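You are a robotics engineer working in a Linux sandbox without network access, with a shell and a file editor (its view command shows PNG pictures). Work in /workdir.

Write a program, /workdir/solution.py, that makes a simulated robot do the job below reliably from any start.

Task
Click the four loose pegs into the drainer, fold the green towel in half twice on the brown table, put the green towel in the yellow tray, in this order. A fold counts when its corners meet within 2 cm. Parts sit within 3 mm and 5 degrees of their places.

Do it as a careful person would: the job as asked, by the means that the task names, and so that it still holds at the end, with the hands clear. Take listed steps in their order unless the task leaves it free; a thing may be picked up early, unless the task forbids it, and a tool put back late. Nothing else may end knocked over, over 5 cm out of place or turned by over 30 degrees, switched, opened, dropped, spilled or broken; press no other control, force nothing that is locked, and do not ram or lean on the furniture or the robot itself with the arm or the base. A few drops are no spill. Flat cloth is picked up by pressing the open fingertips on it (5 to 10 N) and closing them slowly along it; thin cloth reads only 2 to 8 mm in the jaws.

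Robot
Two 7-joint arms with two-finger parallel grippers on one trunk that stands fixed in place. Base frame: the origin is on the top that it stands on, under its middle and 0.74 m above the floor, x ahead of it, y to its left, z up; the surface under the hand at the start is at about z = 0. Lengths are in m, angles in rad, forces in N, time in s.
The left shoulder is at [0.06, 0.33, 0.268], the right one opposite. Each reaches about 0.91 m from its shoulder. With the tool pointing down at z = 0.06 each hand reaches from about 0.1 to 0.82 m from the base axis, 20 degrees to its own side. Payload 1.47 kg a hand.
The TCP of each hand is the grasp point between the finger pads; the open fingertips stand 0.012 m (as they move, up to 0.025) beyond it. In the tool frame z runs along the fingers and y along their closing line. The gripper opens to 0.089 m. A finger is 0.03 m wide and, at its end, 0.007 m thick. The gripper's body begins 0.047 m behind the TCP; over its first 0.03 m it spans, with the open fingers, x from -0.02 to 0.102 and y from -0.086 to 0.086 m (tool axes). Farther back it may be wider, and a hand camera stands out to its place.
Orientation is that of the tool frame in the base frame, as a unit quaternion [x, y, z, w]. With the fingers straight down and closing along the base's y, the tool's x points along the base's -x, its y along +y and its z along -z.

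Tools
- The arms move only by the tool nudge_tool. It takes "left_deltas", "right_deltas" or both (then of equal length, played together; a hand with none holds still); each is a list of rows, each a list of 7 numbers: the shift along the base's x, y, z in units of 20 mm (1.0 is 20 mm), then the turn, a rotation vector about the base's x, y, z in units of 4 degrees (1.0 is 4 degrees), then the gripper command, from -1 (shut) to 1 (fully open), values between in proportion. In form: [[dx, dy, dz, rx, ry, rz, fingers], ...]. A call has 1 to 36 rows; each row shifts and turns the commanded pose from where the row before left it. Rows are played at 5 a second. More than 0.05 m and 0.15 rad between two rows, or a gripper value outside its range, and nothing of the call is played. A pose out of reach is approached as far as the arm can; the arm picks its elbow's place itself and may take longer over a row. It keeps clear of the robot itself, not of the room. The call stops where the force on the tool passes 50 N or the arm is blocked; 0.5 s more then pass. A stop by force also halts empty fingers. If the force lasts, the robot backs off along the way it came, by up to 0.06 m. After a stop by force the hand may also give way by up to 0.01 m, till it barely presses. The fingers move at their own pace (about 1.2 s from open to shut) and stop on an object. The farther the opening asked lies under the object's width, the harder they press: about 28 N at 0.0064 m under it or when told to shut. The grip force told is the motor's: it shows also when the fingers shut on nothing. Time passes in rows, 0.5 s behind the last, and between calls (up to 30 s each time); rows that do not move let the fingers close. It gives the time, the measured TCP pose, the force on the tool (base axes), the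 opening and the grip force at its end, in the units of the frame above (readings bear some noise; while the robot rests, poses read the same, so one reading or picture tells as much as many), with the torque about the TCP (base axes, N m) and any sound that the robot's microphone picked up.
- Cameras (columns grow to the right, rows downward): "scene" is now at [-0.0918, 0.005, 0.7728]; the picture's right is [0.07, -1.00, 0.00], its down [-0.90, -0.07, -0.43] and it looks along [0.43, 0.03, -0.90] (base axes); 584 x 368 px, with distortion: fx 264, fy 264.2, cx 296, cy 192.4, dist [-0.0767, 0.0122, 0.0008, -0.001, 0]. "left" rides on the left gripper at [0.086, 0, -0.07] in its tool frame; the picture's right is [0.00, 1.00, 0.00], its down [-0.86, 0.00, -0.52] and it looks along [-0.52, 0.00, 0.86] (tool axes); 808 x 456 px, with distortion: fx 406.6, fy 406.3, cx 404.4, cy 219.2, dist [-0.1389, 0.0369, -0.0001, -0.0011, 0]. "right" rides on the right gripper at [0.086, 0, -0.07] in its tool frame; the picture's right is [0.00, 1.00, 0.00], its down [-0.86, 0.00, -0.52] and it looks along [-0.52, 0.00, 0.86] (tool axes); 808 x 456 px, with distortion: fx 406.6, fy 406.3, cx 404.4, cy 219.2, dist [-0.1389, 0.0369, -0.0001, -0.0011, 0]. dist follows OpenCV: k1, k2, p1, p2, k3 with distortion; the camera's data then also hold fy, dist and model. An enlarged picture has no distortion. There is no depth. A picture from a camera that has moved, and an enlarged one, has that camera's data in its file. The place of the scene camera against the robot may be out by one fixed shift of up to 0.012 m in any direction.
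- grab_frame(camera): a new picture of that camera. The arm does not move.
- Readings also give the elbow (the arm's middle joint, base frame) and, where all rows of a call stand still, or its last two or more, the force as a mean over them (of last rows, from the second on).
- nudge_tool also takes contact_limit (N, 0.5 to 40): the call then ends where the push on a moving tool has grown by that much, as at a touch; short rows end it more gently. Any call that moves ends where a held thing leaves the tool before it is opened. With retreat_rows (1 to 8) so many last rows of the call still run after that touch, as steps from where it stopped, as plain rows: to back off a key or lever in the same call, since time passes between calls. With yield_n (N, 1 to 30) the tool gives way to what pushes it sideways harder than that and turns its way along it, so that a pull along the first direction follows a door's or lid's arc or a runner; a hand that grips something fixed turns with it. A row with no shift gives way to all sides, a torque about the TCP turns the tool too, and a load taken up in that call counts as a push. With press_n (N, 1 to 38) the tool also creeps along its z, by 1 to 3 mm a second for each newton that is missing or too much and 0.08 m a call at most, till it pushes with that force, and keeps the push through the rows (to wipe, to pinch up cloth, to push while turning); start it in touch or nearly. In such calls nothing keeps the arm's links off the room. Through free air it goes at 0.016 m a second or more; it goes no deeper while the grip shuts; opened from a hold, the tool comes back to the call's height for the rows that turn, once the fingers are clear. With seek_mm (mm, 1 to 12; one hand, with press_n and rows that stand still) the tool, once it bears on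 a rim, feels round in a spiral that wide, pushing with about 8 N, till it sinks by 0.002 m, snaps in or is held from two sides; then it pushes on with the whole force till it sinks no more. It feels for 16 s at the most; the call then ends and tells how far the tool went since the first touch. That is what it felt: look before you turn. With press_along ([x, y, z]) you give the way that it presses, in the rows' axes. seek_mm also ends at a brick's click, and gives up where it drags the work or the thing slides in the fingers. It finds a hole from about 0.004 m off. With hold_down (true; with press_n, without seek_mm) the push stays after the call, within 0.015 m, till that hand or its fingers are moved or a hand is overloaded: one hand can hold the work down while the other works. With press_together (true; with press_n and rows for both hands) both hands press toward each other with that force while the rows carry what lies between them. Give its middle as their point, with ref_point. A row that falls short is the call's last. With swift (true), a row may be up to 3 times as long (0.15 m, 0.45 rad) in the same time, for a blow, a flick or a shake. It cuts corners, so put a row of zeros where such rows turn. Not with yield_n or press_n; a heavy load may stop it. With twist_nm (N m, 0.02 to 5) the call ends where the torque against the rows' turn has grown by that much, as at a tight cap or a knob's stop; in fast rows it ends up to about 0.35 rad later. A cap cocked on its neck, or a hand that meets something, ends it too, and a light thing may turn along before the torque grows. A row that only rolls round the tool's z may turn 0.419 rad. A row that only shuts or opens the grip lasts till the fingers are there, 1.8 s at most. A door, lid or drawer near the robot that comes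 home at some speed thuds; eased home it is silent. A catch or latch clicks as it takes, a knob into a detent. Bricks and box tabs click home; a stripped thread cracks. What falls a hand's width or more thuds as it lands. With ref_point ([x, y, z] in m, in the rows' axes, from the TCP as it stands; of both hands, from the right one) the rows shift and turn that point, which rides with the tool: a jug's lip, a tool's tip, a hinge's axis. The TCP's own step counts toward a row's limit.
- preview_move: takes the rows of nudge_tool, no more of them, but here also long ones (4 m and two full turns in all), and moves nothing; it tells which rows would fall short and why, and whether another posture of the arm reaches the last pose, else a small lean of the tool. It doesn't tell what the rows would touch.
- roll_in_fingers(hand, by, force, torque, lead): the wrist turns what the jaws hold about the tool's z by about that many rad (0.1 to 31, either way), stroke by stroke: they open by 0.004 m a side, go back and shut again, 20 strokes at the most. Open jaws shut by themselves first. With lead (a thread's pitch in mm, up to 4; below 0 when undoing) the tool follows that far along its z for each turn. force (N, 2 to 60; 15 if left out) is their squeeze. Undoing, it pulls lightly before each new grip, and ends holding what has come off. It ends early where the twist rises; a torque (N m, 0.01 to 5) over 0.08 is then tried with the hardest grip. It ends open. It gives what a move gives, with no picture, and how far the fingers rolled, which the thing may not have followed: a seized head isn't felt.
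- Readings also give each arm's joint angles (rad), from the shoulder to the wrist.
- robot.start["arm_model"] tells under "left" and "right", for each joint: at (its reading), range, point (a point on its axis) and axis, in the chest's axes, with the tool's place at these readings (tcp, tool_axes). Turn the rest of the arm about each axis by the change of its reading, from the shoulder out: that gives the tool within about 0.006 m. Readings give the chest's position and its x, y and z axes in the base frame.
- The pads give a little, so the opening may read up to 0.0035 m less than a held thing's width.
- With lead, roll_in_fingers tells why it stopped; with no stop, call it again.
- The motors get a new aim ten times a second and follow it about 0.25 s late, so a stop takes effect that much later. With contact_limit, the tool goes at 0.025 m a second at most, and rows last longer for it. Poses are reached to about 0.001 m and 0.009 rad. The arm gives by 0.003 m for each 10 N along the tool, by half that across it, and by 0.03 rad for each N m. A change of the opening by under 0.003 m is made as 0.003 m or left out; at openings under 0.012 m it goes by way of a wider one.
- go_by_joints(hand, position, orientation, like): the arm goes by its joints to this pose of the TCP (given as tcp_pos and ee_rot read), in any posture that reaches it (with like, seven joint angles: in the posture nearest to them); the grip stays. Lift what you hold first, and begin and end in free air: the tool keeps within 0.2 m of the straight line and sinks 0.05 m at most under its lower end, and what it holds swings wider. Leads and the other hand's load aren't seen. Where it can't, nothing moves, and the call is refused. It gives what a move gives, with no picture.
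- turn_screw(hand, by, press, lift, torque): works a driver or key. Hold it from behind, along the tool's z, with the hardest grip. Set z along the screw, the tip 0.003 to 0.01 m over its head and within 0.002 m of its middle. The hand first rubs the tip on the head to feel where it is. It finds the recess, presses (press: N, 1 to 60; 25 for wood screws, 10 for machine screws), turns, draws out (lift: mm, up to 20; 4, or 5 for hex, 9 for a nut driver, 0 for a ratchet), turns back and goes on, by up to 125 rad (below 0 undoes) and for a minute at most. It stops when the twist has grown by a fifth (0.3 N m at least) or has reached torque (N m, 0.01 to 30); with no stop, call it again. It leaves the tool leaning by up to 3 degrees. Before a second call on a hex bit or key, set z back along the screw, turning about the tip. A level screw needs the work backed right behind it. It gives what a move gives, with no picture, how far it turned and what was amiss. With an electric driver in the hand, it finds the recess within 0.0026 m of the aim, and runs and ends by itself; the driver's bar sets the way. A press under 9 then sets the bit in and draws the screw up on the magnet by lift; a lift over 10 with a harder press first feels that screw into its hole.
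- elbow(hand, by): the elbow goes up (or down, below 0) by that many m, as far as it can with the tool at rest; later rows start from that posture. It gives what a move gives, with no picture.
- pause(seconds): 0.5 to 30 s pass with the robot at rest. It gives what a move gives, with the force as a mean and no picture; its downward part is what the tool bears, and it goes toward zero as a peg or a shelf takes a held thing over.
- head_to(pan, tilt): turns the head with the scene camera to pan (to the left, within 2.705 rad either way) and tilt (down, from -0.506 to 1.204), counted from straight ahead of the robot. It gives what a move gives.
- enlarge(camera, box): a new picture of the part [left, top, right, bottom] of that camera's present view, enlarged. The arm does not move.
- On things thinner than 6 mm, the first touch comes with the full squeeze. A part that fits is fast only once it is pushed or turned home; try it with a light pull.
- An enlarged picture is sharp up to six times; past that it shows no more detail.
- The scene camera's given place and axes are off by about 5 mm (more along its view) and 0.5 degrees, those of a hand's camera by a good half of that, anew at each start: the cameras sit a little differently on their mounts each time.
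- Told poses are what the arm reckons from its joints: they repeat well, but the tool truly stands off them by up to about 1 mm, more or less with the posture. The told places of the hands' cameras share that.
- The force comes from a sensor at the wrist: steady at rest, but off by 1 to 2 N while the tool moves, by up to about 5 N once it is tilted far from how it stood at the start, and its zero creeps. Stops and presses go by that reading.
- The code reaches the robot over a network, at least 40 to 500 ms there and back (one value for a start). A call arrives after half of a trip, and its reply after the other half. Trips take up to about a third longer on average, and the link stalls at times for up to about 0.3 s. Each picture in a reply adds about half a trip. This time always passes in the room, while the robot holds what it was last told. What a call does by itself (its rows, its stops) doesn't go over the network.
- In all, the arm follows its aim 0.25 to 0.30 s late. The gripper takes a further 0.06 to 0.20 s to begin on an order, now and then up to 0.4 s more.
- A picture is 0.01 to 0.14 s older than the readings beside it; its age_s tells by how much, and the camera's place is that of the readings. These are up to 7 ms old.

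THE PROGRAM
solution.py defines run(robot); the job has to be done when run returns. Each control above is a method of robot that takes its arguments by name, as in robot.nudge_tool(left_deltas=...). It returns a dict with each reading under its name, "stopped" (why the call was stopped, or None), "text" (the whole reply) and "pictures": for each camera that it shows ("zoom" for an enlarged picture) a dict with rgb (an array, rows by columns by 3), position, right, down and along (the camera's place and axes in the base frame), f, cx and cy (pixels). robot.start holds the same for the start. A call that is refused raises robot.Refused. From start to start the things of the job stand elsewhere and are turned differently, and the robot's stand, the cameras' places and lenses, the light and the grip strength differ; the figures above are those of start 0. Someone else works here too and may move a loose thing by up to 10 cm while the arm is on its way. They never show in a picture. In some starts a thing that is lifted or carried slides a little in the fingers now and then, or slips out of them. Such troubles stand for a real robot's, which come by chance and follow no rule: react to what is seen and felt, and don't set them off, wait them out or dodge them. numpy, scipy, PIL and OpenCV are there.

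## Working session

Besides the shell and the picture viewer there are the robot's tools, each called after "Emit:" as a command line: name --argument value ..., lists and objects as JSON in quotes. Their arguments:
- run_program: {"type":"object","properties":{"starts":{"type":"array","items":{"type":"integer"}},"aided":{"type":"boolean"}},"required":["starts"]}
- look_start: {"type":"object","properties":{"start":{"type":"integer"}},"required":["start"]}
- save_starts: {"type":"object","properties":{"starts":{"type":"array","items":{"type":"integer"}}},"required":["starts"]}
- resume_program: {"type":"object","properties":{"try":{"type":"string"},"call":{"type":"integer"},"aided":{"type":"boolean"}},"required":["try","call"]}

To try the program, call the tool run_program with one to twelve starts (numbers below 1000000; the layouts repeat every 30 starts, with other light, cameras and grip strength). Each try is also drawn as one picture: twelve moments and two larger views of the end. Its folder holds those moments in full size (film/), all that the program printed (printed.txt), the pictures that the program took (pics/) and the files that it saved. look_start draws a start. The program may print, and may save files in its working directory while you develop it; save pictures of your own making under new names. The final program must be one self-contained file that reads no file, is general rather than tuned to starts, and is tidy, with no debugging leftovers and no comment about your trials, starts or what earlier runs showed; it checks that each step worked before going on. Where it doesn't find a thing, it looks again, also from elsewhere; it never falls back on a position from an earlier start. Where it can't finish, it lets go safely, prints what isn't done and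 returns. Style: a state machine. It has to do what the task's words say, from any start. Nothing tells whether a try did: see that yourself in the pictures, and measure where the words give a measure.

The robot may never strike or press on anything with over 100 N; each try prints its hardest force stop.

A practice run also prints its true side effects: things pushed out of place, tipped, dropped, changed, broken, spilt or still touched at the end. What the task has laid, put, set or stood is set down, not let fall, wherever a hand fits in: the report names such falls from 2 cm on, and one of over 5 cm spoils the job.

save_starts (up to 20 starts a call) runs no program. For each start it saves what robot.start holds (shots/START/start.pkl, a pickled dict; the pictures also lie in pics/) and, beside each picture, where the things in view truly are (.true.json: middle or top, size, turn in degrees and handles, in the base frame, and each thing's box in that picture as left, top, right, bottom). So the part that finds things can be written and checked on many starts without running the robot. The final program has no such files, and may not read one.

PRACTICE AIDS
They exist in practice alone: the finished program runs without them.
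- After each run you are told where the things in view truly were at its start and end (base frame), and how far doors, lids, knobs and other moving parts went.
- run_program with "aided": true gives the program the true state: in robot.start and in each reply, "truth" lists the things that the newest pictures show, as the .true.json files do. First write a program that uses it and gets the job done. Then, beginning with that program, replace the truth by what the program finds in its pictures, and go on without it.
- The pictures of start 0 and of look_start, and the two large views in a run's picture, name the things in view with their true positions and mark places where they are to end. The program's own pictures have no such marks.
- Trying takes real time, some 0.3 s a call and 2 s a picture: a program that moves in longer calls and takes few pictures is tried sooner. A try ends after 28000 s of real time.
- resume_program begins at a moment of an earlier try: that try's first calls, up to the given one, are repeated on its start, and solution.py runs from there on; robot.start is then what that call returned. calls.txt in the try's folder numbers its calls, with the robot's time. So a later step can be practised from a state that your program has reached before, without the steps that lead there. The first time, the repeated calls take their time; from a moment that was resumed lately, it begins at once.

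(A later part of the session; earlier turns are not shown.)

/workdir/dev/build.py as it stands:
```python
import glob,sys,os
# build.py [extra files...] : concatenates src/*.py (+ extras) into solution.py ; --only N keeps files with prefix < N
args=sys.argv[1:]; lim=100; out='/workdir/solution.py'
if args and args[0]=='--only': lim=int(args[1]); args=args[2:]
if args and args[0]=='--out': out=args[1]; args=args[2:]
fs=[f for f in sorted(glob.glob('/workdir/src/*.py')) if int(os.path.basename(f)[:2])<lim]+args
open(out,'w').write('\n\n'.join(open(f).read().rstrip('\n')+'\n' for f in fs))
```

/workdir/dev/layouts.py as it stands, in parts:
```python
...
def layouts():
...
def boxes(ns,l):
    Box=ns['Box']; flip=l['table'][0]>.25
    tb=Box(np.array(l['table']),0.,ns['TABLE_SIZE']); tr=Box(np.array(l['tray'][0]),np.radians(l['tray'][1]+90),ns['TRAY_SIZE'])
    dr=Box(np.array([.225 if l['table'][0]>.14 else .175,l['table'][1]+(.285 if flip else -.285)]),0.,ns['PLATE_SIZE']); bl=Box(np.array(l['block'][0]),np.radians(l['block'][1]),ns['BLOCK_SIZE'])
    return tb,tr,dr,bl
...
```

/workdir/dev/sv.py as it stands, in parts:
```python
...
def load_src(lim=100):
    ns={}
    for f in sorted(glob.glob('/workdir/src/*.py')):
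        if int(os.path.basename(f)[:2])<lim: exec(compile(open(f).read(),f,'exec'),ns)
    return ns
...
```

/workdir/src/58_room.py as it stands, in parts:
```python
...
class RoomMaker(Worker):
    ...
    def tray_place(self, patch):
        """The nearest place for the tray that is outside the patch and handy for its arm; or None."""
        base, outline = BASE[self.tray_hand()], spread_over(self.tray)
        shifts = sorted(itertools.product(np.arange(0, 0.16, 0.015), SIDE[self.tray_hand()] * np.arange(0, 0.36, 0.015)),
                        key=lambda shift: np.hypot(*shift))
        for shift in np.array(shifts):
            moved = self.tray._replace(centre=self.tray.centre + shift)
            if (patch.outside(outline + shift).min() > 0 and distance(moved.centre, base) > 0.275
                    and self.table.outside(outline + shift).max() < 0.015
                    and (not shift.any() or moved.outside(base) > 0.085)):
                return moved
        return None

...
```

```bash
cd /workdir; cat src/65_fold.py src/90_run.py dev/x_cloth.py dev/rec.py dev/lg.sh
```

```text
# ---------------------------------------------------------------- the job: folding the towel
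class Folder(Spreader):
    """The states that fold the towel twice and lay it in the tray."""

    def far_corner(self, cloth, hand, near, reach):
        """The corner at the far edge on that hand's side."""
        inward = -SIDE[hand] * 0.75 * np.pi
        found = [c for c in cloth.corners(0.03) if abs(wrap(c.inward - inward)) < 0.6 and distance(c.tip, near) < reach]
        if not found:
            raise Setback("a far corner of the towel does not lie free")
        return min(found, key=lambda c: c.tip @ direction(inward))

    def take_edge(self):
        cloth = self.overview()
        note_truth(self.arms)
        note("flat", tuple(cloth.box()), cloth.area, [tuple(c) for c in cloth.corners()])
        corners = {hand: self.far_corner(cloth, hand, self.spot(0.0, SIDE[hand] * TOWEL[0] / 2, 0.0)[:2], 0.1) for hand in HANDS}
        for hand in HANDS:
            self.pinch(hand, corners[hand])
        return self.fold_once

    def fold_once(self):
        """Hangs the towel from one long edge, lays its lower half and brings the held corners on to the lying ones."""
        arms, span, turn = self.arms, self.span() - 0.004, np.radians(45)
        self.together(self.abreast(-0.04, span, 0.16, turn), self.abreast(-0.04, span, 0.31, turn),
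                      self.abreast(0.10, span, 0.28, turn), step=0.03)
        self.together(*(self.abreast(ahead, span, z, turn) for ahead, z in
                        ((0.0, 0.225), (-0.13, 0.165), (-0.12, 0.135), (-0.095, 0.11))), step=0.02)
        tips = {}
        for hand in HANDS:
            near = self.spot(0.0, SIDE[hand] * TOWEL[0] / 2, 0.0)[:2]
            tips[hand] = self.far_corner(self.close_look(hand, near), hand, near, 0.07).tip
        note_truth(arms)
        note("tips", tips)
        ahead = -across(unit(tips["left"] - tips["right"]))
        middle = (tips["left"] + tips["right"]) / 2 - 0.016 * ahead
        stages = [{hand: easy(hand, at(middle + SIDE[hand] * span / 2 * across(ahead) - short * ahead, z),
                              heading(ahead) - SIDE[hand] * turn) for hand in HANDS} for short, z in ((0.02, 0.06), (0.003, 0.042), (0.0, 0.033))]
        self.together(*stages, step=0.01, slack=0.002)
        arms.look("left"), arms.look("right")
        note_truth(arms)
        self.let_go(*HANDS)
        self.park(*HANDS)
        return self.fold_twice

    def strip_end(self, hand, near, inward, grip):
        """The middle of the folded towel's end, from close by."""
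        pose = self.pinch_pose(hand, Corner(near, inward, 0.0), grip)
        if pose is None:
            raise Setback("the folded towel cannot be reached")
        self.arms.go(hand, easy(hand, at(near + 0.015 * direction(pose.az), 0.2), pose.az), opening=MAX_OPENING)
        cloth = self.close_look(hand, near, 0.13)
        frame = Box(near, inward, None)
        local = frame.local(cloth.outline)
        sides = local[(local[:, 0] > 0.02) & (local[:, 0] < 0.06), 1]
        middle = (sides.max() + sides.min()) / 2
        end = local[(np.abs(local[:, 1] - middle) < 0.045) & (local[:, 0] < 0.04)]
        slope, offset = np.polyfit(end[:, 1] - middle, end[:, 0], 1)
        note("end", frame.place((offset, middle)), slope, "width", np.ptp(sides))
        return Corner(frame.place((offset, middle)), inward - np.arctan(slope), np.pi)

    def fold_twice(self):
        arms = self.arms
        cloth = self.overview()
        strip = cloth.box()
        note_truth(arms)
        note("strip", tuple(strip), cloth.area)
        hand = self.holder = self.tray_hand()
        along = direction(strip.yaw) * np.sign(direction(strip.yaw)[1]) * SIDE[hand]
        goal = self.strip_end(hand, strip.centre + strip.size[0] / 2 * along, heading(-along), TWO_LAYERS)
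        end = self.strip_end(hand, strip.centre - strip.size[0] / 2 * along, heading(along), TWO_LAYERS)
        start = self.pinch_pose(hand, end, TWO_LAYERS)
        if not self.nip(hand, start, TWO_LAYERS):
            raise Setback("the fingers missed the towel's end")
        finish = Pose(at(goal.tip + (TWO_LAYERS.inset + 0.002) * direction(goal.inward), 0.037),
                      start.az + wrap(goal.inward + np.pi - end.inward))
        rise = 0.4 * distance(start.p, finish.p)
        arc = [blend(start, finish, (1 - np.cos(angle)) / 2) for angle in np.linspace(0, np.pi, 11)]
        arms.go(hand, *[pose._replace(p=pose.p + rise * np.sin(angle) * UP)
                        for pose, angle in zip(arc, np.linspace(0, np.pi, 11))][1:6], step=0.015)
        self.overview()
        note_truth(arms)
        arms.go(hand, *[pose._replace(p=pose.p + rise * np.sin(angle) * UP)
                        for pose, angle in zip(arc, np.linspace(0, np.pi, 11))][6:], step=0.015)
        arms.look(hand)
        note_truth(arms)
        self.let_go(hand)
        self.park(hand)
        return self.carry

    def carry(self):
        arms, hand = self.arms, self.holder
        cloth = self.overview()
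        packet = cloth.box()
        note_truth(arms)
        note("folded", tuple(packet), cloth.area)
        along = direction(packet.yaw) * np.sign(direction(packet.yaw)[1]) * SIDE[hand]
        end = self.strip_end(hand, packet.centre + packet.size[0] / 2 * along, heading(-along), FOUR_LAYERS)
        pose = self.pinch_pose(hand, end, FOUR_LAYERS)
        if not self.nip(hand, pose, FOUR_LAYERS):
            raise Setback("the fingers missed the folded towel")
        arms.go(hand, *(Pose(at(pose.p[:2] + run * direction(end.inward), z), pose.az) for run, z in
                        ((0.01, 0.09), (0.06, 0.17), (0.09, 0.26))), step=0.02)
        self.overview()
        note_truth(arms)
        ways = [[easy(hand, at(self.tray.centre + run * direction(yaw), z), yaw + np.pi + pose.az - end.inward)
                 for run, z in ((-0.11, 0.26), (-0.11, 0.205), (-0.04, 0.165), (0.045, 0.085), (0.068, 0.042))]
                for yaw in (self.tray.yaw, self.tray.yaw + np.pi)]
        way = max(ways, key=lambda way: min(distance(pose.p[:2], BASE[hand]) for pose in way))
        arms.go(hand, way[0], step=0.02)
        arms.go(hand, *way[1:], step=0.015)
        arms.look("scene")
        note_truth(arms)
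        self.let_go(hand)
        self.park(hand)
        arms.enlarge("scene", self.head_view, at(self.tray.place([(.15, .12), (-.15, .12), (.15, -.12), (-.15, -.12)]), 0.0), 4)
        note_truth(arms)
        return self.tidy_up

    def tidy_up(self):
        if self.tray_home:
            self.slide_tray(self.tray_home.centre)
        self.park(*HANDS)
        return None
# ---------------------------------------------------------------- the state machine
class Job(PegWorker):
    setbacks = 0

    def again(self, state, why):
        note("AGAIN", why)
        self.setbacks += 1
        return state if self.setbacks < 4 else None

    def pegs_done(self):
        print("pegs done")
        return None

    def work(self, state):
        while state:
            note("state", state.__name__)
            try:
                state = state()
            except Setback as setback:
                print("setback:", setback)
                note("SETBACK", setback)
                self.setbacks += 1
                if self.arms.opening(self.hand or "left") > 0.005 and self.arms.asked[self.hand or "left"] == 0 or self.setbacks > 1:
                    return
                self.arms.go(self.hand, self.arms.pose(self.hand)._replace(p=at(self.arms.place(self.hand), CARRY_Z)))
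                state = self.survey


def run(robot):
    job = Job(robot)
    job.work(job.begin)
import traceback
class Dev(Job,Folder):
    n=0
    def pegs_done(self): return self.make_room
    def go_on(self,state):
        while state:
            note('state',state.__name__)
            try: state=state()
            except Setback as s:
                note('SETBACK',s); self.arms.look('scene'); note_truth(self.arms); self.n+=1
                if self.n>1 or state.__name__ not in('take_towel','take_tail','take_ear','take_edge') or 'limit' in str(s): return
                self.let_go(*HANDS); state=self.take_towel
            except Exception: note(traceback.format_exc()); return
    def survey(self):
        nxt=super().survey()
        return self.make_room if self.table.centre[0]>.25 and SKIP_FLIPPED_PEGS else nxt
SKIP_FLIPPED_PEGS=True
def run(robot):
    j=Dev(robot); j.go_on(j.begin)
# development recorder: note() log + every view pickled
import pickle as _pk, os as _os
_log=open('log.txt','w'); _n=[0,0.0,0]
def _fmt(x):
    if isinstance(x,(float,np.floating)): return f'{x:.4g}'
    if isinstance(x,np.ndarray): return np.array2string(x,precision=4,suppress_small=True,separator=',',max_line_width=999).replace(' ','').replace('\n','')
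    if isinstance(x,(tuple,list)): return '('+' '.join(_fmt(y) for y in x)+')'
    if isinstance(x,dict): return '{'+' '.join(f'{k}:{_fmt(y)}' for k,y in x.items())+'}'
    return str(x)
def note(*a): print(f'c{_n[2]} t{_n[1]:.0f} v{_n[0]}',*map(_fmt,a),file=_log,flush=True)
_call=Arms.call
def _rec_call(self,control,**kw):
    _n[2]+=1
    r=_call(self,control,**kw); _n[1]=r.get('t',_n[1])
    if r.get('heard') and control!='x': note('heard',r['heard'])
    if r.get('stopped') and 'as much as' not in r['stopped']: note('stopped',r['stopped'])
    if control in('grab_frame','enlarge'):
        _n[0]+=1; cam=kw['camera']; pic=dict(list(r['pictures'].values())[0]); pic['rgb']=cv2.imencode('.jpg',np.ascontiguousarray(pic['rgb']),[cv2.IMWRITE_JPEG_QUALITY,97,cv2.IMWRITE_JPEG_SAMPLING_FACTOR,cv2.IMWRITE_JPEG_SAMPLING_FACTOR_444])[1]
        with open('views.pkl','ab') as f: _pk.dump(dict(n=_n[0],call=_n[2],cam=cam,zoom=control=='enlarge',pic=pic,mount=self.mount.get(cam),tcp={h:self.place(h) for h in HANDS},pose={h:tuple(self.pose(h)) for h in HANDS},w={h:self.opening(h) for h in HANDS},truth=r.get('truth')),f)
    return r
Arms.call=_rec_call
def own_corners(arms):
    return _last.get('own')
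_last={}
_call2=Arms.call
def _truth_call(self,control,**kw):
    r=_call2(self,control,**kw)
    for t in r.get('truth') or []:
        if 'own_corners' in t and control in('grab_frame','enlarge'): _last['own']=np.array(t['own_corners']); _last['t']=t
    return r
Arms.call=_truth_call
def note_truth(arms):
    if 'own' in _last: note('  TRUTH',_last['own'],'open',_last['t'].get('lies_open'),'top',_last['t'].get('top_z'),'tcp',[arms.place(h) for h in HANDS])
#!/bin/bash
# lg.sh RUN [grep-pattern to keep]
for d in /workdir/runs/$1_start*; do echo "== ${d##*/}"; grep -v "state\| mid \| pinch " $d/log.txt | grep -E "${2:-.}" | sed 's/ tcp .*//; s/0\.\([0-9]\)/.\1/g' | cut -c1-${3:-170}; done
```

```bash
cd /workdir; cat src/30_things.py src/55_pegs.py; cat dev/t_plan.py dev/mock.py
```

```text
# ---------------------------------------------------------------- finding the rigid things
TABLE_SIZE = np.array([0.69, 1.29])
TRAY_SIZE, TRAY_RIM, TRAY_FLOOR = np.array([0.26, 0.20]), 0.022, 0.004
PLATE_SIZE, PLATE_TOP = np.array([0.17, 0.115]), 0.012
SOCKETS = np.array([(x, y) for x in (-0.056, 0.0, 0.056) for y in (-0.0288, 0.0288)])
SOCKET_RIM, SOCKET_RADIUS = 0.0315, 0.0095
BLOCK_SIZE, BLOCK_TOP = np.array([0.09, 0.09]), 0.02
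SLOTS = np.array(list(itertools.product((-0.025, 0.025), repeat=2)))
PEG_LENGTH, PEG_STUB, COLLAR_RADIUS = 0.095, 0.014, 0.009
ROOM = ((-0.15, -0.95), (0.72, 0.95))


class Box(namedtuple("Box", "centre yaw size")):
    """A rectangle on the table."""

    def place(self, local):
        return self.centre + np.asarray(local) @ np.array([direction(self.yaw), across(direction(self.yaw))])

    def local(self, xy):
        return (np.asarray(xy)[..., :2] - self.centre) @ np.array([direction(self.yaw), across(direction(self.yaw))]).T

    def outside(self, xy):
        """How far points lie outside it; below zero inside."""
        over = np.abs(self.local(xy)) - self.size / 2
        return np.linalg.norm(np.maximum(over, 0), axis=-1) + np.minimum(over.max(-1), 0)


def placed(poses, points, tangents):
    """An outline given in a thing's own axes, at each of many poses (x, y, yaw)."""
    turns = Rotation.from_rotvec(poses[:, 2:] * UP).as_matrix().transpose(0, 2, 1)
    return points @ turns + at(poses[:, None, :2], 0.0), tangents @ turns


def box_outline(size, z, count):
    shares = np.linspace(-0.42, 0.42, count)
    ways = [(side * np.eye(2)[k], np.eye(2)[1 - k]) for k in (0, 1) for side in (-0.5, 0.5)]
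    return (np.array([at((out + share * way) * size, z) for out, way in ways for share in shares]),
            np.array([at(way, 0.0) for _, way in ways for _ in shares]))


def ring_outline(radius, z, count=12):
    spokes = direction(np.arange(count) * 2 * np.pi / count)
    return at(radius * spokes, z), at(across(spokes), 0.0)


def joined(outlines):
    return tuple(np.concatenate(part, -2) for part in zip(*outlines))


def outline_score(views, outline):
    return lambda poses: np.mean([view.edge_match(*placed(poses, *outline)).mean(-1) for view in views], 0)


def blueness(view):
    red, green, blue = view.colours
    return np.clip(((blue - (red + green) / 2) / (blue + red + 25) - 0.15) / 0.2, 0, 1)


def yellowness(view):
    red, green, blue = view.colours
    hue = (green - blue) / (np.abs(red - blue) + 5)
    return np.clip((hue - 0.6) / 0.1, 0, 1) * (hue < 1.15) * np.clip((green - blue - 45) / 30, 0, 1)


def evidence(views, measure, grid, z):
    return np.max([view.sample(measure(view), grid.level(z)) for view in views], 0)


def best_match(values, grid, pattern, yaws):
    """The pose (x, y, yaw) at which a pattern, a function of a thing's own x and y, best matches a map."""
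    reach = Grid((-0.2, -0.2), (0.2, 0.2), grid.step)
    found = []
    for yaw in yaws:
        kernel = pattern(Box(reach.xy.mean((0, 1)), yaw, None).local(reach.xy)).astype(np.float32)
        scores = cv2.filter2D(values, -1, kernel / kernel[kernel > 0].sum(), borderType=cv2.BORDER_CONSTANT)
        _, score, _, cell = cv2.minMaxLoc(scores)
        found.append((score, *grid.place(cell), yaw))
    return np.array(max(found)[1:]), max(found)[0]


def woodness(view):
    red, green, blue = view.colours
    return ((red > 1.15 * green) & (green > 1.05 * blue) & (red > 60)).astype(np.float32)


def find_table(views):
    """The table's outline: edges with wood on their inner side."""
    outline, within = box_outline(TABLE_SIZE, 0.0, 40), box_outline(TABLE_SIZE - 0.03, 0.0, 40)
    centre = np.zeros(3)
    for axis, low, high in ((1, -0.45, 0.45), (0, 0.0, 0.38), (1, -0.45, 0.45)):
        trials = np.tile(centre, (int((high - low) / 0.0015), 1))
        trials[:, axis] = np.linspace(low, high, len(trials))
        centre = trials[np.argmax(sum((view.edge_match(*placed(trials, *outline))
                                       * view.sample(woodness(view), placed(trials, *within)[0])).mean(-1)
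                                      for view in views))]
    return Box(centre[:2], 0.0, TABLE_SIZE)


def find_tray(views, table):
    grid = Grid(*ROOM, 0.005)
    yellow = evidence(views, yellowness, grid, 0.012) * (table.outside(grid.xy) < 0.02)

    def pattern(xy):
        outside = Box(np.zeros(2), 0.0, TRAY_SIZE).outside(xy)
        return (outside < 0) - 1.0 * ((outside > 0.005) & (outside < 0.03))

    pose, score = best_match(yellow, grid, pattern, np.radians(np.arange(0, 180, 4)))
    if score < 0.4:
        return None
    pose, _ = climb(outline_score(views, box_outline(TRAY_SIZE, TRAY_RIM, 12)), pose, (0.002, 0.002, 0.02), 2, 3)
    return Box(pose[:2], pose[2], TRAY_SIZE)


def socket_outline(middle=(0.0, 0.0)):
    points, tangents = joined([ring_outline(SOCKET_RADIUS, SOCKET_RIM), ring_outline(0.0052, SOCKET_RIM - 0.0015, 8),
                               ring_outline(SOCKET_RADIUS, PLATE_TOP, 8)])
    return points + at(middle, 0.0), tangents


def find_drainer(views, table):
    grid = Grid(*ROOM, 0.0025)
    blue = evidence(views, blueness, grid, 0.022) * (table.outside(grid.xy) < 0)

    def pattern(xy):
        nearest = np.linalg.norm(xy[..., None, :] - SOCKETS, axis=-1).min(-1)
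        return (nearest < 0.008) - 0.3 * ((nearest > 0.022) & (nearest < 0.03))

    pose, score = best_match(blue, grid, pattern, np.radians(np.arange(0, 180, 5)))
    if score < 0.3:
        return None
    return max((fit_drainer(views, Box(pose[:2] + step * direction(pose[2]), pose[2], PLATE_SIZE))
                for step in np.unique(SOCKETS[:, 0])), key=lambda found: found[1])[0]


def fit_drainer(views, near):
    """The drainer where it lies within a few mm of near, and how well it shows."""
    outline = joined([box_outline(PLATE_SIZE, PLATE_TOP, 16)] + [socket_outline(middle) for middle in SOCKETS])
    pose, score = climb(outline_score(views, outline), (*near.centre, near.yaw), (0.0015, 0.0015, 0.02), 3, 3)
    return Box(pose[:2], pose[2], PLATE_SIZE), score


def fit_socket(view, near):
    """The middle of an empty socket that lies within a few mm of near, and how well it shows."""
    score = outline_score([view], socket_outline())
    return climb(lambda xy: score(at(xy, 0.0)), near, (0.0006, 0.0006), 3, 8)


def peg_match(view, feet, axes=UP):
    """How well the view shows pegs with their collars' undersides at feet and their shafts along axes."""
    feet, axes = (part[..., None, :] for part in np.broadcast_arrays(feet, axes))
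    side = unit(np.cross(axes, view.position - feet))
    front = np.cross(side, axes)

    def arc(height, radius, half, count):
        angles = np.radians(np.linspace(-half, half, count))[:, None]
        return (feet + height * axes + radius * (np.cos(angles) * front + np.sin(angles) * side),
                np.cos(angles) * side - np.sin(angles) * front)

    heights = np.linspace(0.018, 0.088, 7)[:, None]
    shaft = [(feet + heights * axes + sign * (0.0066 - 0.009 * heights) * side, axes + 0 * heights) for sign in (-1, 1)]
    parts = shaft + [arc(PEG_LENGTH - 0.001, -0.0056, 105, 8), arc(0.004, COLLAR_RADIUS, 100, 6),
                     arc(0.0, COLLAR_RADIUS, 60, 4)]
    return view.edge_match(*joined(parts)).mean(-1)


def fit_peg(views, near, z, reach=0.004):
    """The place of an upright peg with its collar at height z, within reach of near, and how well it shows."""
    return climb(lambda xy: np.mean([peg_match(view, at(xy, z)) for view in views], 0), near,
                 (0.0008, 0.0008), 3, int(reach / 0.0008))


def find_block(view, table, drainer):
    """The peg block, the pegs in it (the clearest first) and how well it shows; bright peg tops lead to it."""
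    grid = Grid(*ROOM, 0.0015)
    top = view.sample(np.log(view.colours[2] + 20), grid.level(BLOCK_TOP + PEG_LENGTH), np.nan)
    spots = np.nan_to_num(cv2.GaussianBlur(top, (0, 0), 2) - cv2.GaussianBlur(top, (0, 0), 4.5))
    spots *= (table.outside(grid.xy) < 0) & (drainer.outside(grid.xy) > 0.01)
    leads = sorted((fit_peg([view], xy, BLOCK_TOP, 0.003) for xy in grid.place(peaks(spots, 5, 60))),
                   key=lambda lead: -lead[1])[:8]
    if not leads:
        return None, [], 0.0
    rim = outline_score([view], box_outline(BLOCK_SIZE, BLOCK_TOP, 10))
    hole, hole_run = ring_outline(0.0058, 0.0)

    def slots(poses):
        places = placed(poses, at(SLOTS, BLOCK_TOP), at(SLOTS, 0.0))[0]
        return peg_match(view, places), view.edge_match(places[..., None, :] + hole, hole_run).mean(-1)

    def score(poses):
        return 0.4 * rim(poses) + 0.6 * np.maximum(*slots(poses)).mean(-1)

    yaws = np.radians(np.arange(0, 360, 2.0))
    trials = np.concatenate([at(xy - np.linalg.norm(SLOTS[0]) * direction(yaws + np.pi / 4), yaws) for xy, _ in leads])
    pose, quality = climb(score, trials[score(trials).argmax()], (0.001, 0.001, 0.02), 3)
    block = Box(pose[:2], pose[2], BLOCK_SIZE)
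    filled, empty = (part[0] for part in slots(pose[None]))
    return block, [block.place(SLOTS[k]) for k in np.argsort(-filled) if filled[k] > max(empty[k], 0.15)], quality


def socket_freeness(views, middle):
    """From 0 to 1: how much of a socket's blue rim, which a peg's collar would cover, the best view shows."""
    rim = ring_outline(0.0055, SOCKET_RIM)[0] + at(middle, 0.0)
    return max(view.sample(blueness(view), rim).mean() for view in views)
# ---------------------------------------------------------------- the job: the pegs
PEG_GRIP = 0.092            # TCP above the collar's underside: the top is held, the hand clears other pegs
CARRY_Z, PEG_OPENING = 0.26, 0.03
PEG_LEANS, PEG_TURNS = np.radians([-15, -7, 0]), np.radians([0, 25, -25, 50, -50, 75, -75, 100, -100])


class PegWorker(Worker):
    """The states that take the pegs from the block and click them into the drainer."""

    def __init__(self, robot):
        super().__init__(robot)
        self.free_sockets = None
        self.hand, self.lean, self.turn = None, PEG_LEANS[0], 0.0

    def over(self, xy, z, outward=0.0):
        """The peg hand above a place; with no turn its camera is on the far side from the arm's base."""
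        az = radial(self.hand, xy) + self.turn
        return Pose(at(xy + outward * direction(az), z), az, self.lean * direction(az))

    def choose_attitude(self, way, leans=None, turns=PEG_TURNS):
        """Sets the first lean and turn with which the hand can go the way."""
        for self.turn, self.lean in itertools.product(turns, [self.lean] if leans is None else leans):
            poses = way()
            if self.arms.reachable({self.hand: swing(self.hand, self.arms.pose(self.hand), poses[0]) + poses[1:]}):
                return poses
        raise Setback("the hand cannot get there")

    def view_from_above(self, xy, z, outward, leans=None, **options):
        self.arms.swing_to(self.hand, *self.choose_attitude(lambda: [self.over(xy, z, outward)], leans), **options)

    def survey(self):
        views = self.survey_things()
        block, pegs, quality = max((find_block(view, self.table, self.drainer) for view in views),
                                   key=lambda found: found[2])
        if quality < 0.25 or not pegs:
            raise Setback("no peg was found")
        self.block = block
        self.hand = min(HANDS, key=lambda hand: max(distance(BASE[hand], box.centre) for box in (block, self.drainer)))
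        return self.fetch_peg if self.free_sockets is not None else self.count_sockets

    def count_sockets(self):
        views = []
        for outward in (0.10, 0.05):
            self.view_from_above(self.drainer.centre, CARRY_Z, outward, PEG_LEANS, opening=MAX_OPENING)
            views.append(self.calibrated_look(self.hand))
        self.follow_drainer(views)
        freeness = [socket_freeness(views, middle) for middle in self.drainer.place(SOCKETS)]
        note("freeness", np.round(freeness, 2))
        self.free_sockets = [k for k, value in enumerate(freeness) if value > 0.5]
        return self.fetch_peg

    def follow_drainer(self, views):
        """Finds the drainer afresh in close pictures; it may have been moved."""
        drainer, score = fit_drainer(views, self.drainer)
        note("drainer", score, drainer.centre - self.drainer.centre)
        if score < 0.2:
            drainer = find_drainer(views, self.table) or find_drainer([self.arms.look("scene")], self.table)
        if drainer is None:
            raise Setback("the drainer was not found")
        self.note_drainer(drainer)

    def fetch_peg(self):
        arms, hand = self.arms, self.hand
        if not self.free_sockets:
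            return self.pegs_done
        self.view_from_above(self.block.centre, 0.21, 0.04, PEG_LEANS, opening=MAX_OPENING)
        block, pegs, quality = find_block(arms.look(hand), self.table, self.drainer)
        note("block", quality, len(pegs))
        if quality < 0.25 or not pegs:
            raise Setback("the block is no longer where it was")
        self.block, peg = block, pegs[0]
        nearest = min(distance(socket, BASE[hand]) for socket in self.drainer.place(SOCKETS[self.free_sockets]))
        arms.asked[hand] = PEG_OPENING
        self.choose_attitude(lambda: [self.over(peg, z) for z in (0.165, BLOCK_TOP + PEG_GRIP - 0.012, CARRY_Z)],
                             PEG_LEANS[:1] if nearest < 0.19 else PEG_LEANS)
        arms.go(hand, self.over(peg, 0.165), step=0.02)
        peg, score = fit_peg([arms.look(hand)], peg, BLOCK_TOP)
        note("peg", peg, score, np.degrees(self.lean))
        if score < 0.25:
            return self.again(self.fetch_peg, "the peg is no longer where it was")
        if arms.go(hand, self.over(peg, 0.15), self.over(peg, BLOCK_TOP + PEG_GRIP), contact_limit=6):
            raise Setback("the fingers met something above the peg")
        arms.grip({hand: 0.0})
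        if not self.holds_peg():
            raise Setback("the fingers missed the peg")
        arms.go(hand, self.over(peg, 0.14), step=0.012)
        arms.go(hand, self.over(peg, CARRY_Z), step=0.03)
        return self.seat_peg

    def holds_peg(self):
        return 0.008 < self.arms.opening(self.hand) < 0.016

    def seat_peg(self):
        arms, hand = self.arms, self.hand
        self.view_from_above(self.drainer.centre, CARRY_Z, 0.07, step=0.035)
        self.follow_drainer([arms.look(hand)])
        socket = self.drainer.place(SOCKETS[self.free_sockets[0]])
        others = np.delete(self.drainer.place(SOCKETS), self.free_sockets, 0) - socket
        sights = direction(radial(hand, socket) + PEG_TURNS)
        hidden = np.any((sights @ others.T > 0) & (sights @ others.T < 0.085) & (np.abs(across(sights) @ others.T) < 0.02), 1)
        way = self.choose_attitude(lambda: [self.over(socket, z) for z in (CARRY_Z, 0.165, 0.112)],
                                   turns=PEG_TURNS[~hidden])
        arms.go(hand, *way[:2], step=0.03)
        if not self.holds_peg():
            raise Setback("the peg slipped out")
        view = arms.look(hand)
        socket, score = fit_socket(view, socket)
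        tcp = arms.place(hand)
        (hang,), _ = climb(lambda hangs: peg_match(view, tcp - hangs * UP), (PEG_GRIP + 0.01,), (0.001,), 3, 15)
        seated = SOCKET_RIM + hang
        note("socket", socket, score, "held", hang, np.degrees(self.turn))
        if score < 0.25:
            arms.go(hand, self.over(tcp[:2], CARRY_Z))
            return self.again(self.seat_peg, "the socket is no longer where it was")
        arms.go(hand, self.over(socket, 0.16), self.over(socket, seated), contact_limit=4)
        arms.heard = ""
        arms.press(hand, 8, 5)
        note("first", arms.place(hand) - at(socket, seated), arms.heard)
        if arms.place(hand)[2] > seated + 0.01:
            arms.press(hand, 10, 4, seek_mm=6)
            socket = arms.place(hand)[:2]
            note("seek", arms.place(hand) - at(socket, seated), arms.heard, arms.reading["text"][:200])
        shifted = np.zeros(2)
        for force in (17, 24, 30):
            if "snap" in arms.heard:
                break
            drift = socket - arms.place(hand)[:2]
            arms.press(hand, force, 7, drift)
            shifted += drift
            note("press", force, arms.place(hand) - at(socket, seated), arms.heard)
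        clicked = "snap" in arms.heard
        arms.press(hand, 1.5, 5, -shifted)
        note("relief", arms.place(hand) - at(socket, seated), arms.force(hand))
        if not clicked:
            raise Setback("the peg did not click")
        self.free_sockets.pop(0)
        arms.grip({hand: PEG_OPENING})
        arms.go(hand, arms.shifted(hand, 0.09 * UP), step=0.03)
        return self.fetch_peg
from layouts import *; from mont import *
import time
ns=load_src(); ns['note']=lambda *a:None; L=layouts(); ims=[];lab=[]
class R: start={'left_grasp_force':0,'right_grasp_force':0,'left_gripper_width':0,'right_gripper_width':0}
for s,l in L.items():
    w=ns['Folder'](R()); w.table,w.tray,w.drainer,w.block=boxes(ns,l); goal=[]; w.slide_tray=goal.append; im,px=draw(ns,l,220); t=time.time()
    try: w.make_room()
    except ns['Setback'] as e: print(s,e); continue
    q=np.array([(1,1),(1,-1),(-1,-1),(-1,1)])/2
    for b in [ns['Box'](np.array([w.far-.11,w.mid]),0.,ns['PATCH'])]+[w.tray._replace(centre=g) for g in goal]: cv2.polylines(im,[np.array([px(p) for p in b.place(b.size*q)])],True,(0,0,0),1)
    ims.append(im); lab.append(f'{s} mid {w.mid:.2f} {time.time()-t:.1f}s')
cv2.imwrite('/workdir/view/a.png',mont(ims,5,lab))
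# dry run of solution.py on a kinematic mock that replays stored pictures: catches plain bugs
import sys,os,pickle,runpy,numpy as np
from scipy.spatial.transform import Rotation as R
sys.path.insert(0,'/workdir/dev'); from sv import *
os.makedirs('/tmp/mock',exist_ok=True); os.chdir('/tmp/mock')
if os.path.exists('views.pkl'): os.remove('views.pkl')
S=int(sys.argv[1]); SV=surveys()[S]
class Robot:
    class Refused(Exception): pass
    def __init__(s): s.start=pickle.load(open(f'/workdir/shots/{S}/start.pkl','rb')); s.r={k:v for k,v in s.start.items() if k!='pictures'}; s.r.update(stopped=None,text='')
    def nudge_tool(s,**k):
        for h in('left','right'):
            for row in k.get(h+'_deltas',[]):
                assert len(row)==7 and np.linalg.norm(row[:3])*.02<=.0501 and np.linalg.norm(row[3:6])*np.radians(4)<=.1501,row
                s.r[h+'_tcp_pos']=list(np.array(s.r[h+'_tcp_pos'])+np.array(row[:3])*.02); s.r[h+'_ee_rot']=list((R.from_rotvec(np.array(row[3:6])*np.radians(4))*R.from_quat(s.r[h+'_ee_rot'])).as_quat())
                s.r[h+'_gripper_width']=max((row[6]+1)/2*.089,.002)
        return dict(s.r)
    def go_by_joints(s,hand,position,orientation,like): s.r[hand+'_tcp_pos']=position; s.r[hand+'_ee_rot']=orientation; return dict(s.r)
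    def head_to(s,**k): return dict(s.r)
    def pause(s,**k): return dict(s.r)
    def preview_move(s,**k): return dict(stopped=None,text='')
    def grab_frame(s,camera): return dict(pictures={camera:SV['scene'] if camera=='scene' else SV[camera+('_open' if s.r[camera+'_gripper_width']>.05 else '_shut')]})
    def enlarge(s,camera,box): return dict(pictures=dict(zoom=s.grab_frame(camera)['pictures'][camera]))
runpy.run_path('/workdir/solution.py')['run'](Robot()); print(open('log.txt').read()[-2500:])
```

```bash
cd /workdir; sed -i 's/self.table.outside(outline + shift).max() < 0.015/self.table.outside(outline + shift).max() < 0.03/' src/58_room.py; cd dev; python t_plan.py; cd ..; python dev/build.py dev/rec.py dev/x_cloth.py; python dev/mock.py 5 | tail -12
```

```text
23 there is no room for the towel
c0 t0 v0 state begin
c3 t0 v0 state survey
c10 t0 v5 state make_room
c10 t0 v5 plan 0.44 2.776e-16 tray [0.293,-0.316] -> [0.338,-0.361]
c15 t0 v6 rim [0.3784,-0.3723] 1.411 0.002 [0.,0.,0.]
c16 t0 v6 slid [0.,0.,0.]
c20 t0 v7 tray now [-0.041,-0.052] 2.972
c20 t0 v7 SETBACK the tray did not follow
```

View /workdir/view/a.png

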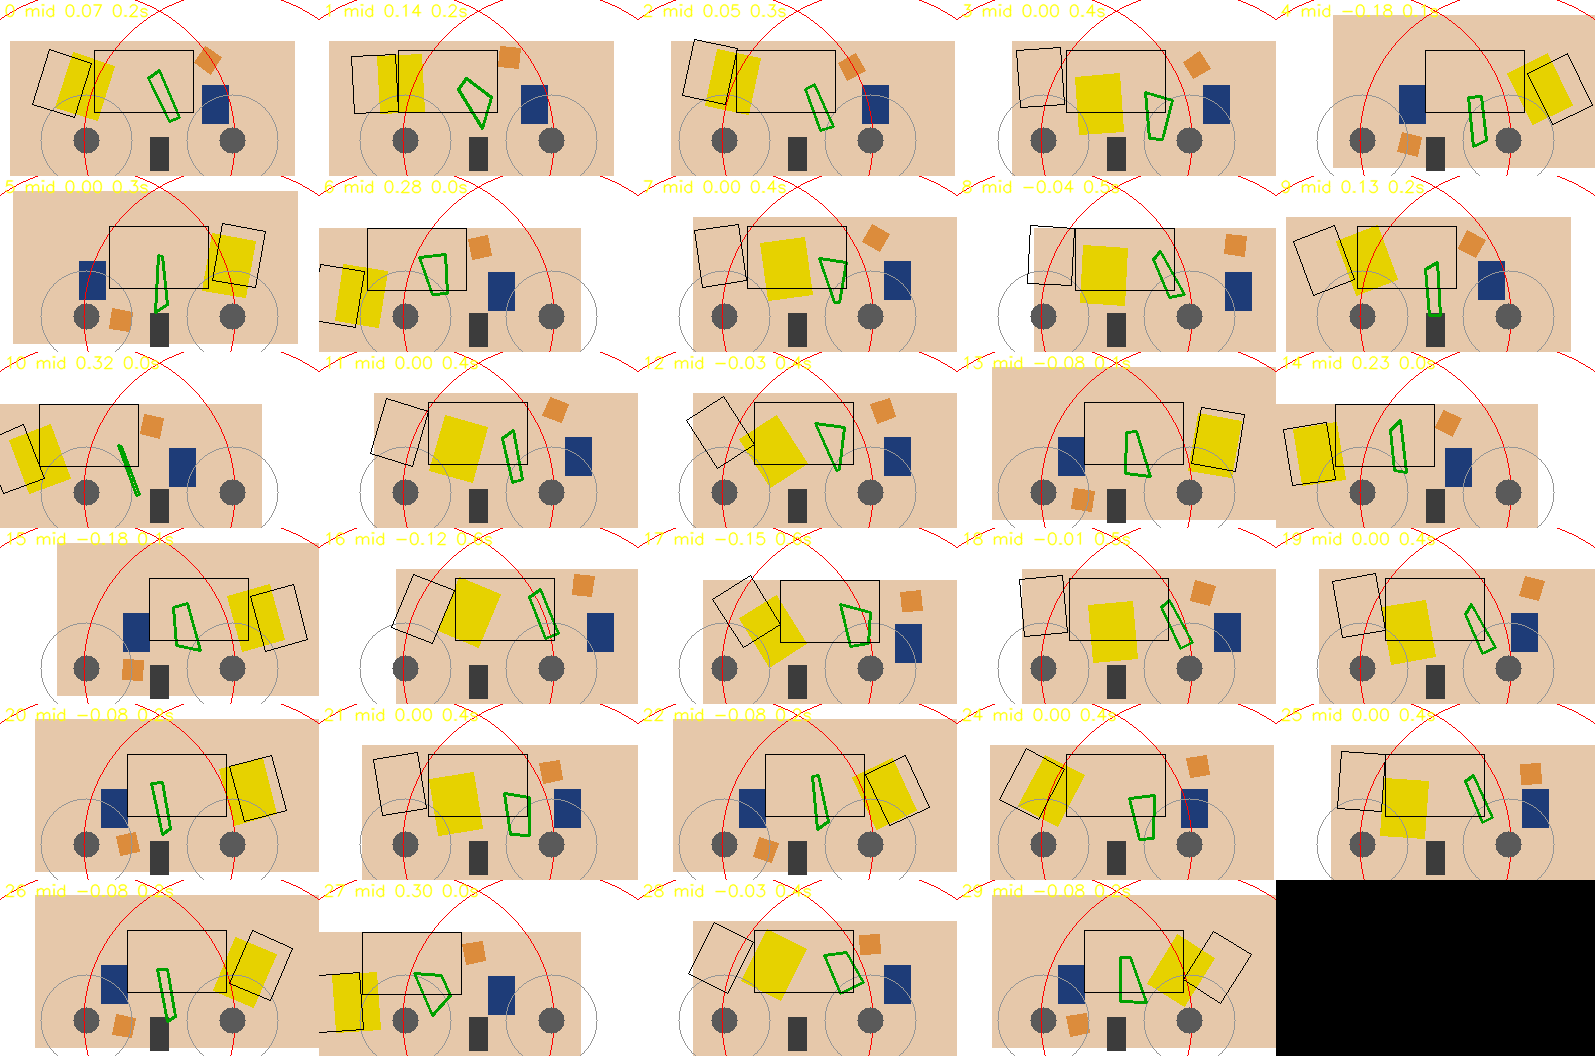

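```bash
cd /workdir/dev; python - <<'E'
from layouts import *
ns=load_src(); L=layouts()
for s in (23,17,6,10,27,8): print(s,[ (np.round(b.centre,3),round(b.yaw,2)) for b in boxes(ns,L[s])])
E
```

```text
23 [(array([ 0.115, -0.17 ]), 0.0), (array([0.299, 0.158]), np.float64(3.33)), (array([ 0.175, -0.455]), 0.0), (array([ 0.362, -0.369]), np.float64(1.13))]
17 [(array([ 0.115, -0.22 ]), 0.0), (array([0.23 , 0.111]), np.float64(3.7)), (array([ 0.175, -0.505]), 0.0), (array([ 0.368, -0.518]), np.float64(1.66))]
6 [(array([0.115, 0.18 ]), 0.0), (array([0.155, 0.533]), np.float64(2.98)), (array([ 0.175, -0.105]), 0.0), (array([ 0.375, -0.007]), np.float64(1.78))]
10 [(array([0.115, 0.18 ]), 0.0), (array([0.212, 0.544]), np.float64(3.51)), (array([ 0.175, -0.105]), 0.0), (array([0.362, 0.034]), np.float64(1.36))]
27 [(array([0.115, 0.18 ]), 0.0), (array([0.144, 0.555]), np.float64(3.21)), (array([ 0.175, -0.105]), 0.0), (array([0.369, 0.019]), np.float64(1.76))]
8 [(array([ 0.115, -0.27 ]), 0.0), (array([0.248, 0.058]), np.float64(3.09)), (array([ 0.175, -0.555]), 0.0), (array([ 0.386, -0.541]), np.float64(1.45))]
```

```bash
cd /workdir; sed -i 's/distance(moved.centre, base) > 0.275/distance(moved.centre, base) > 0.268/' src/58_room.py; cd dev; python t_plan.py; cd ..; python dev/build.py dev/rec.py dev/x_cloth.py
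```

```text
(no output)
```

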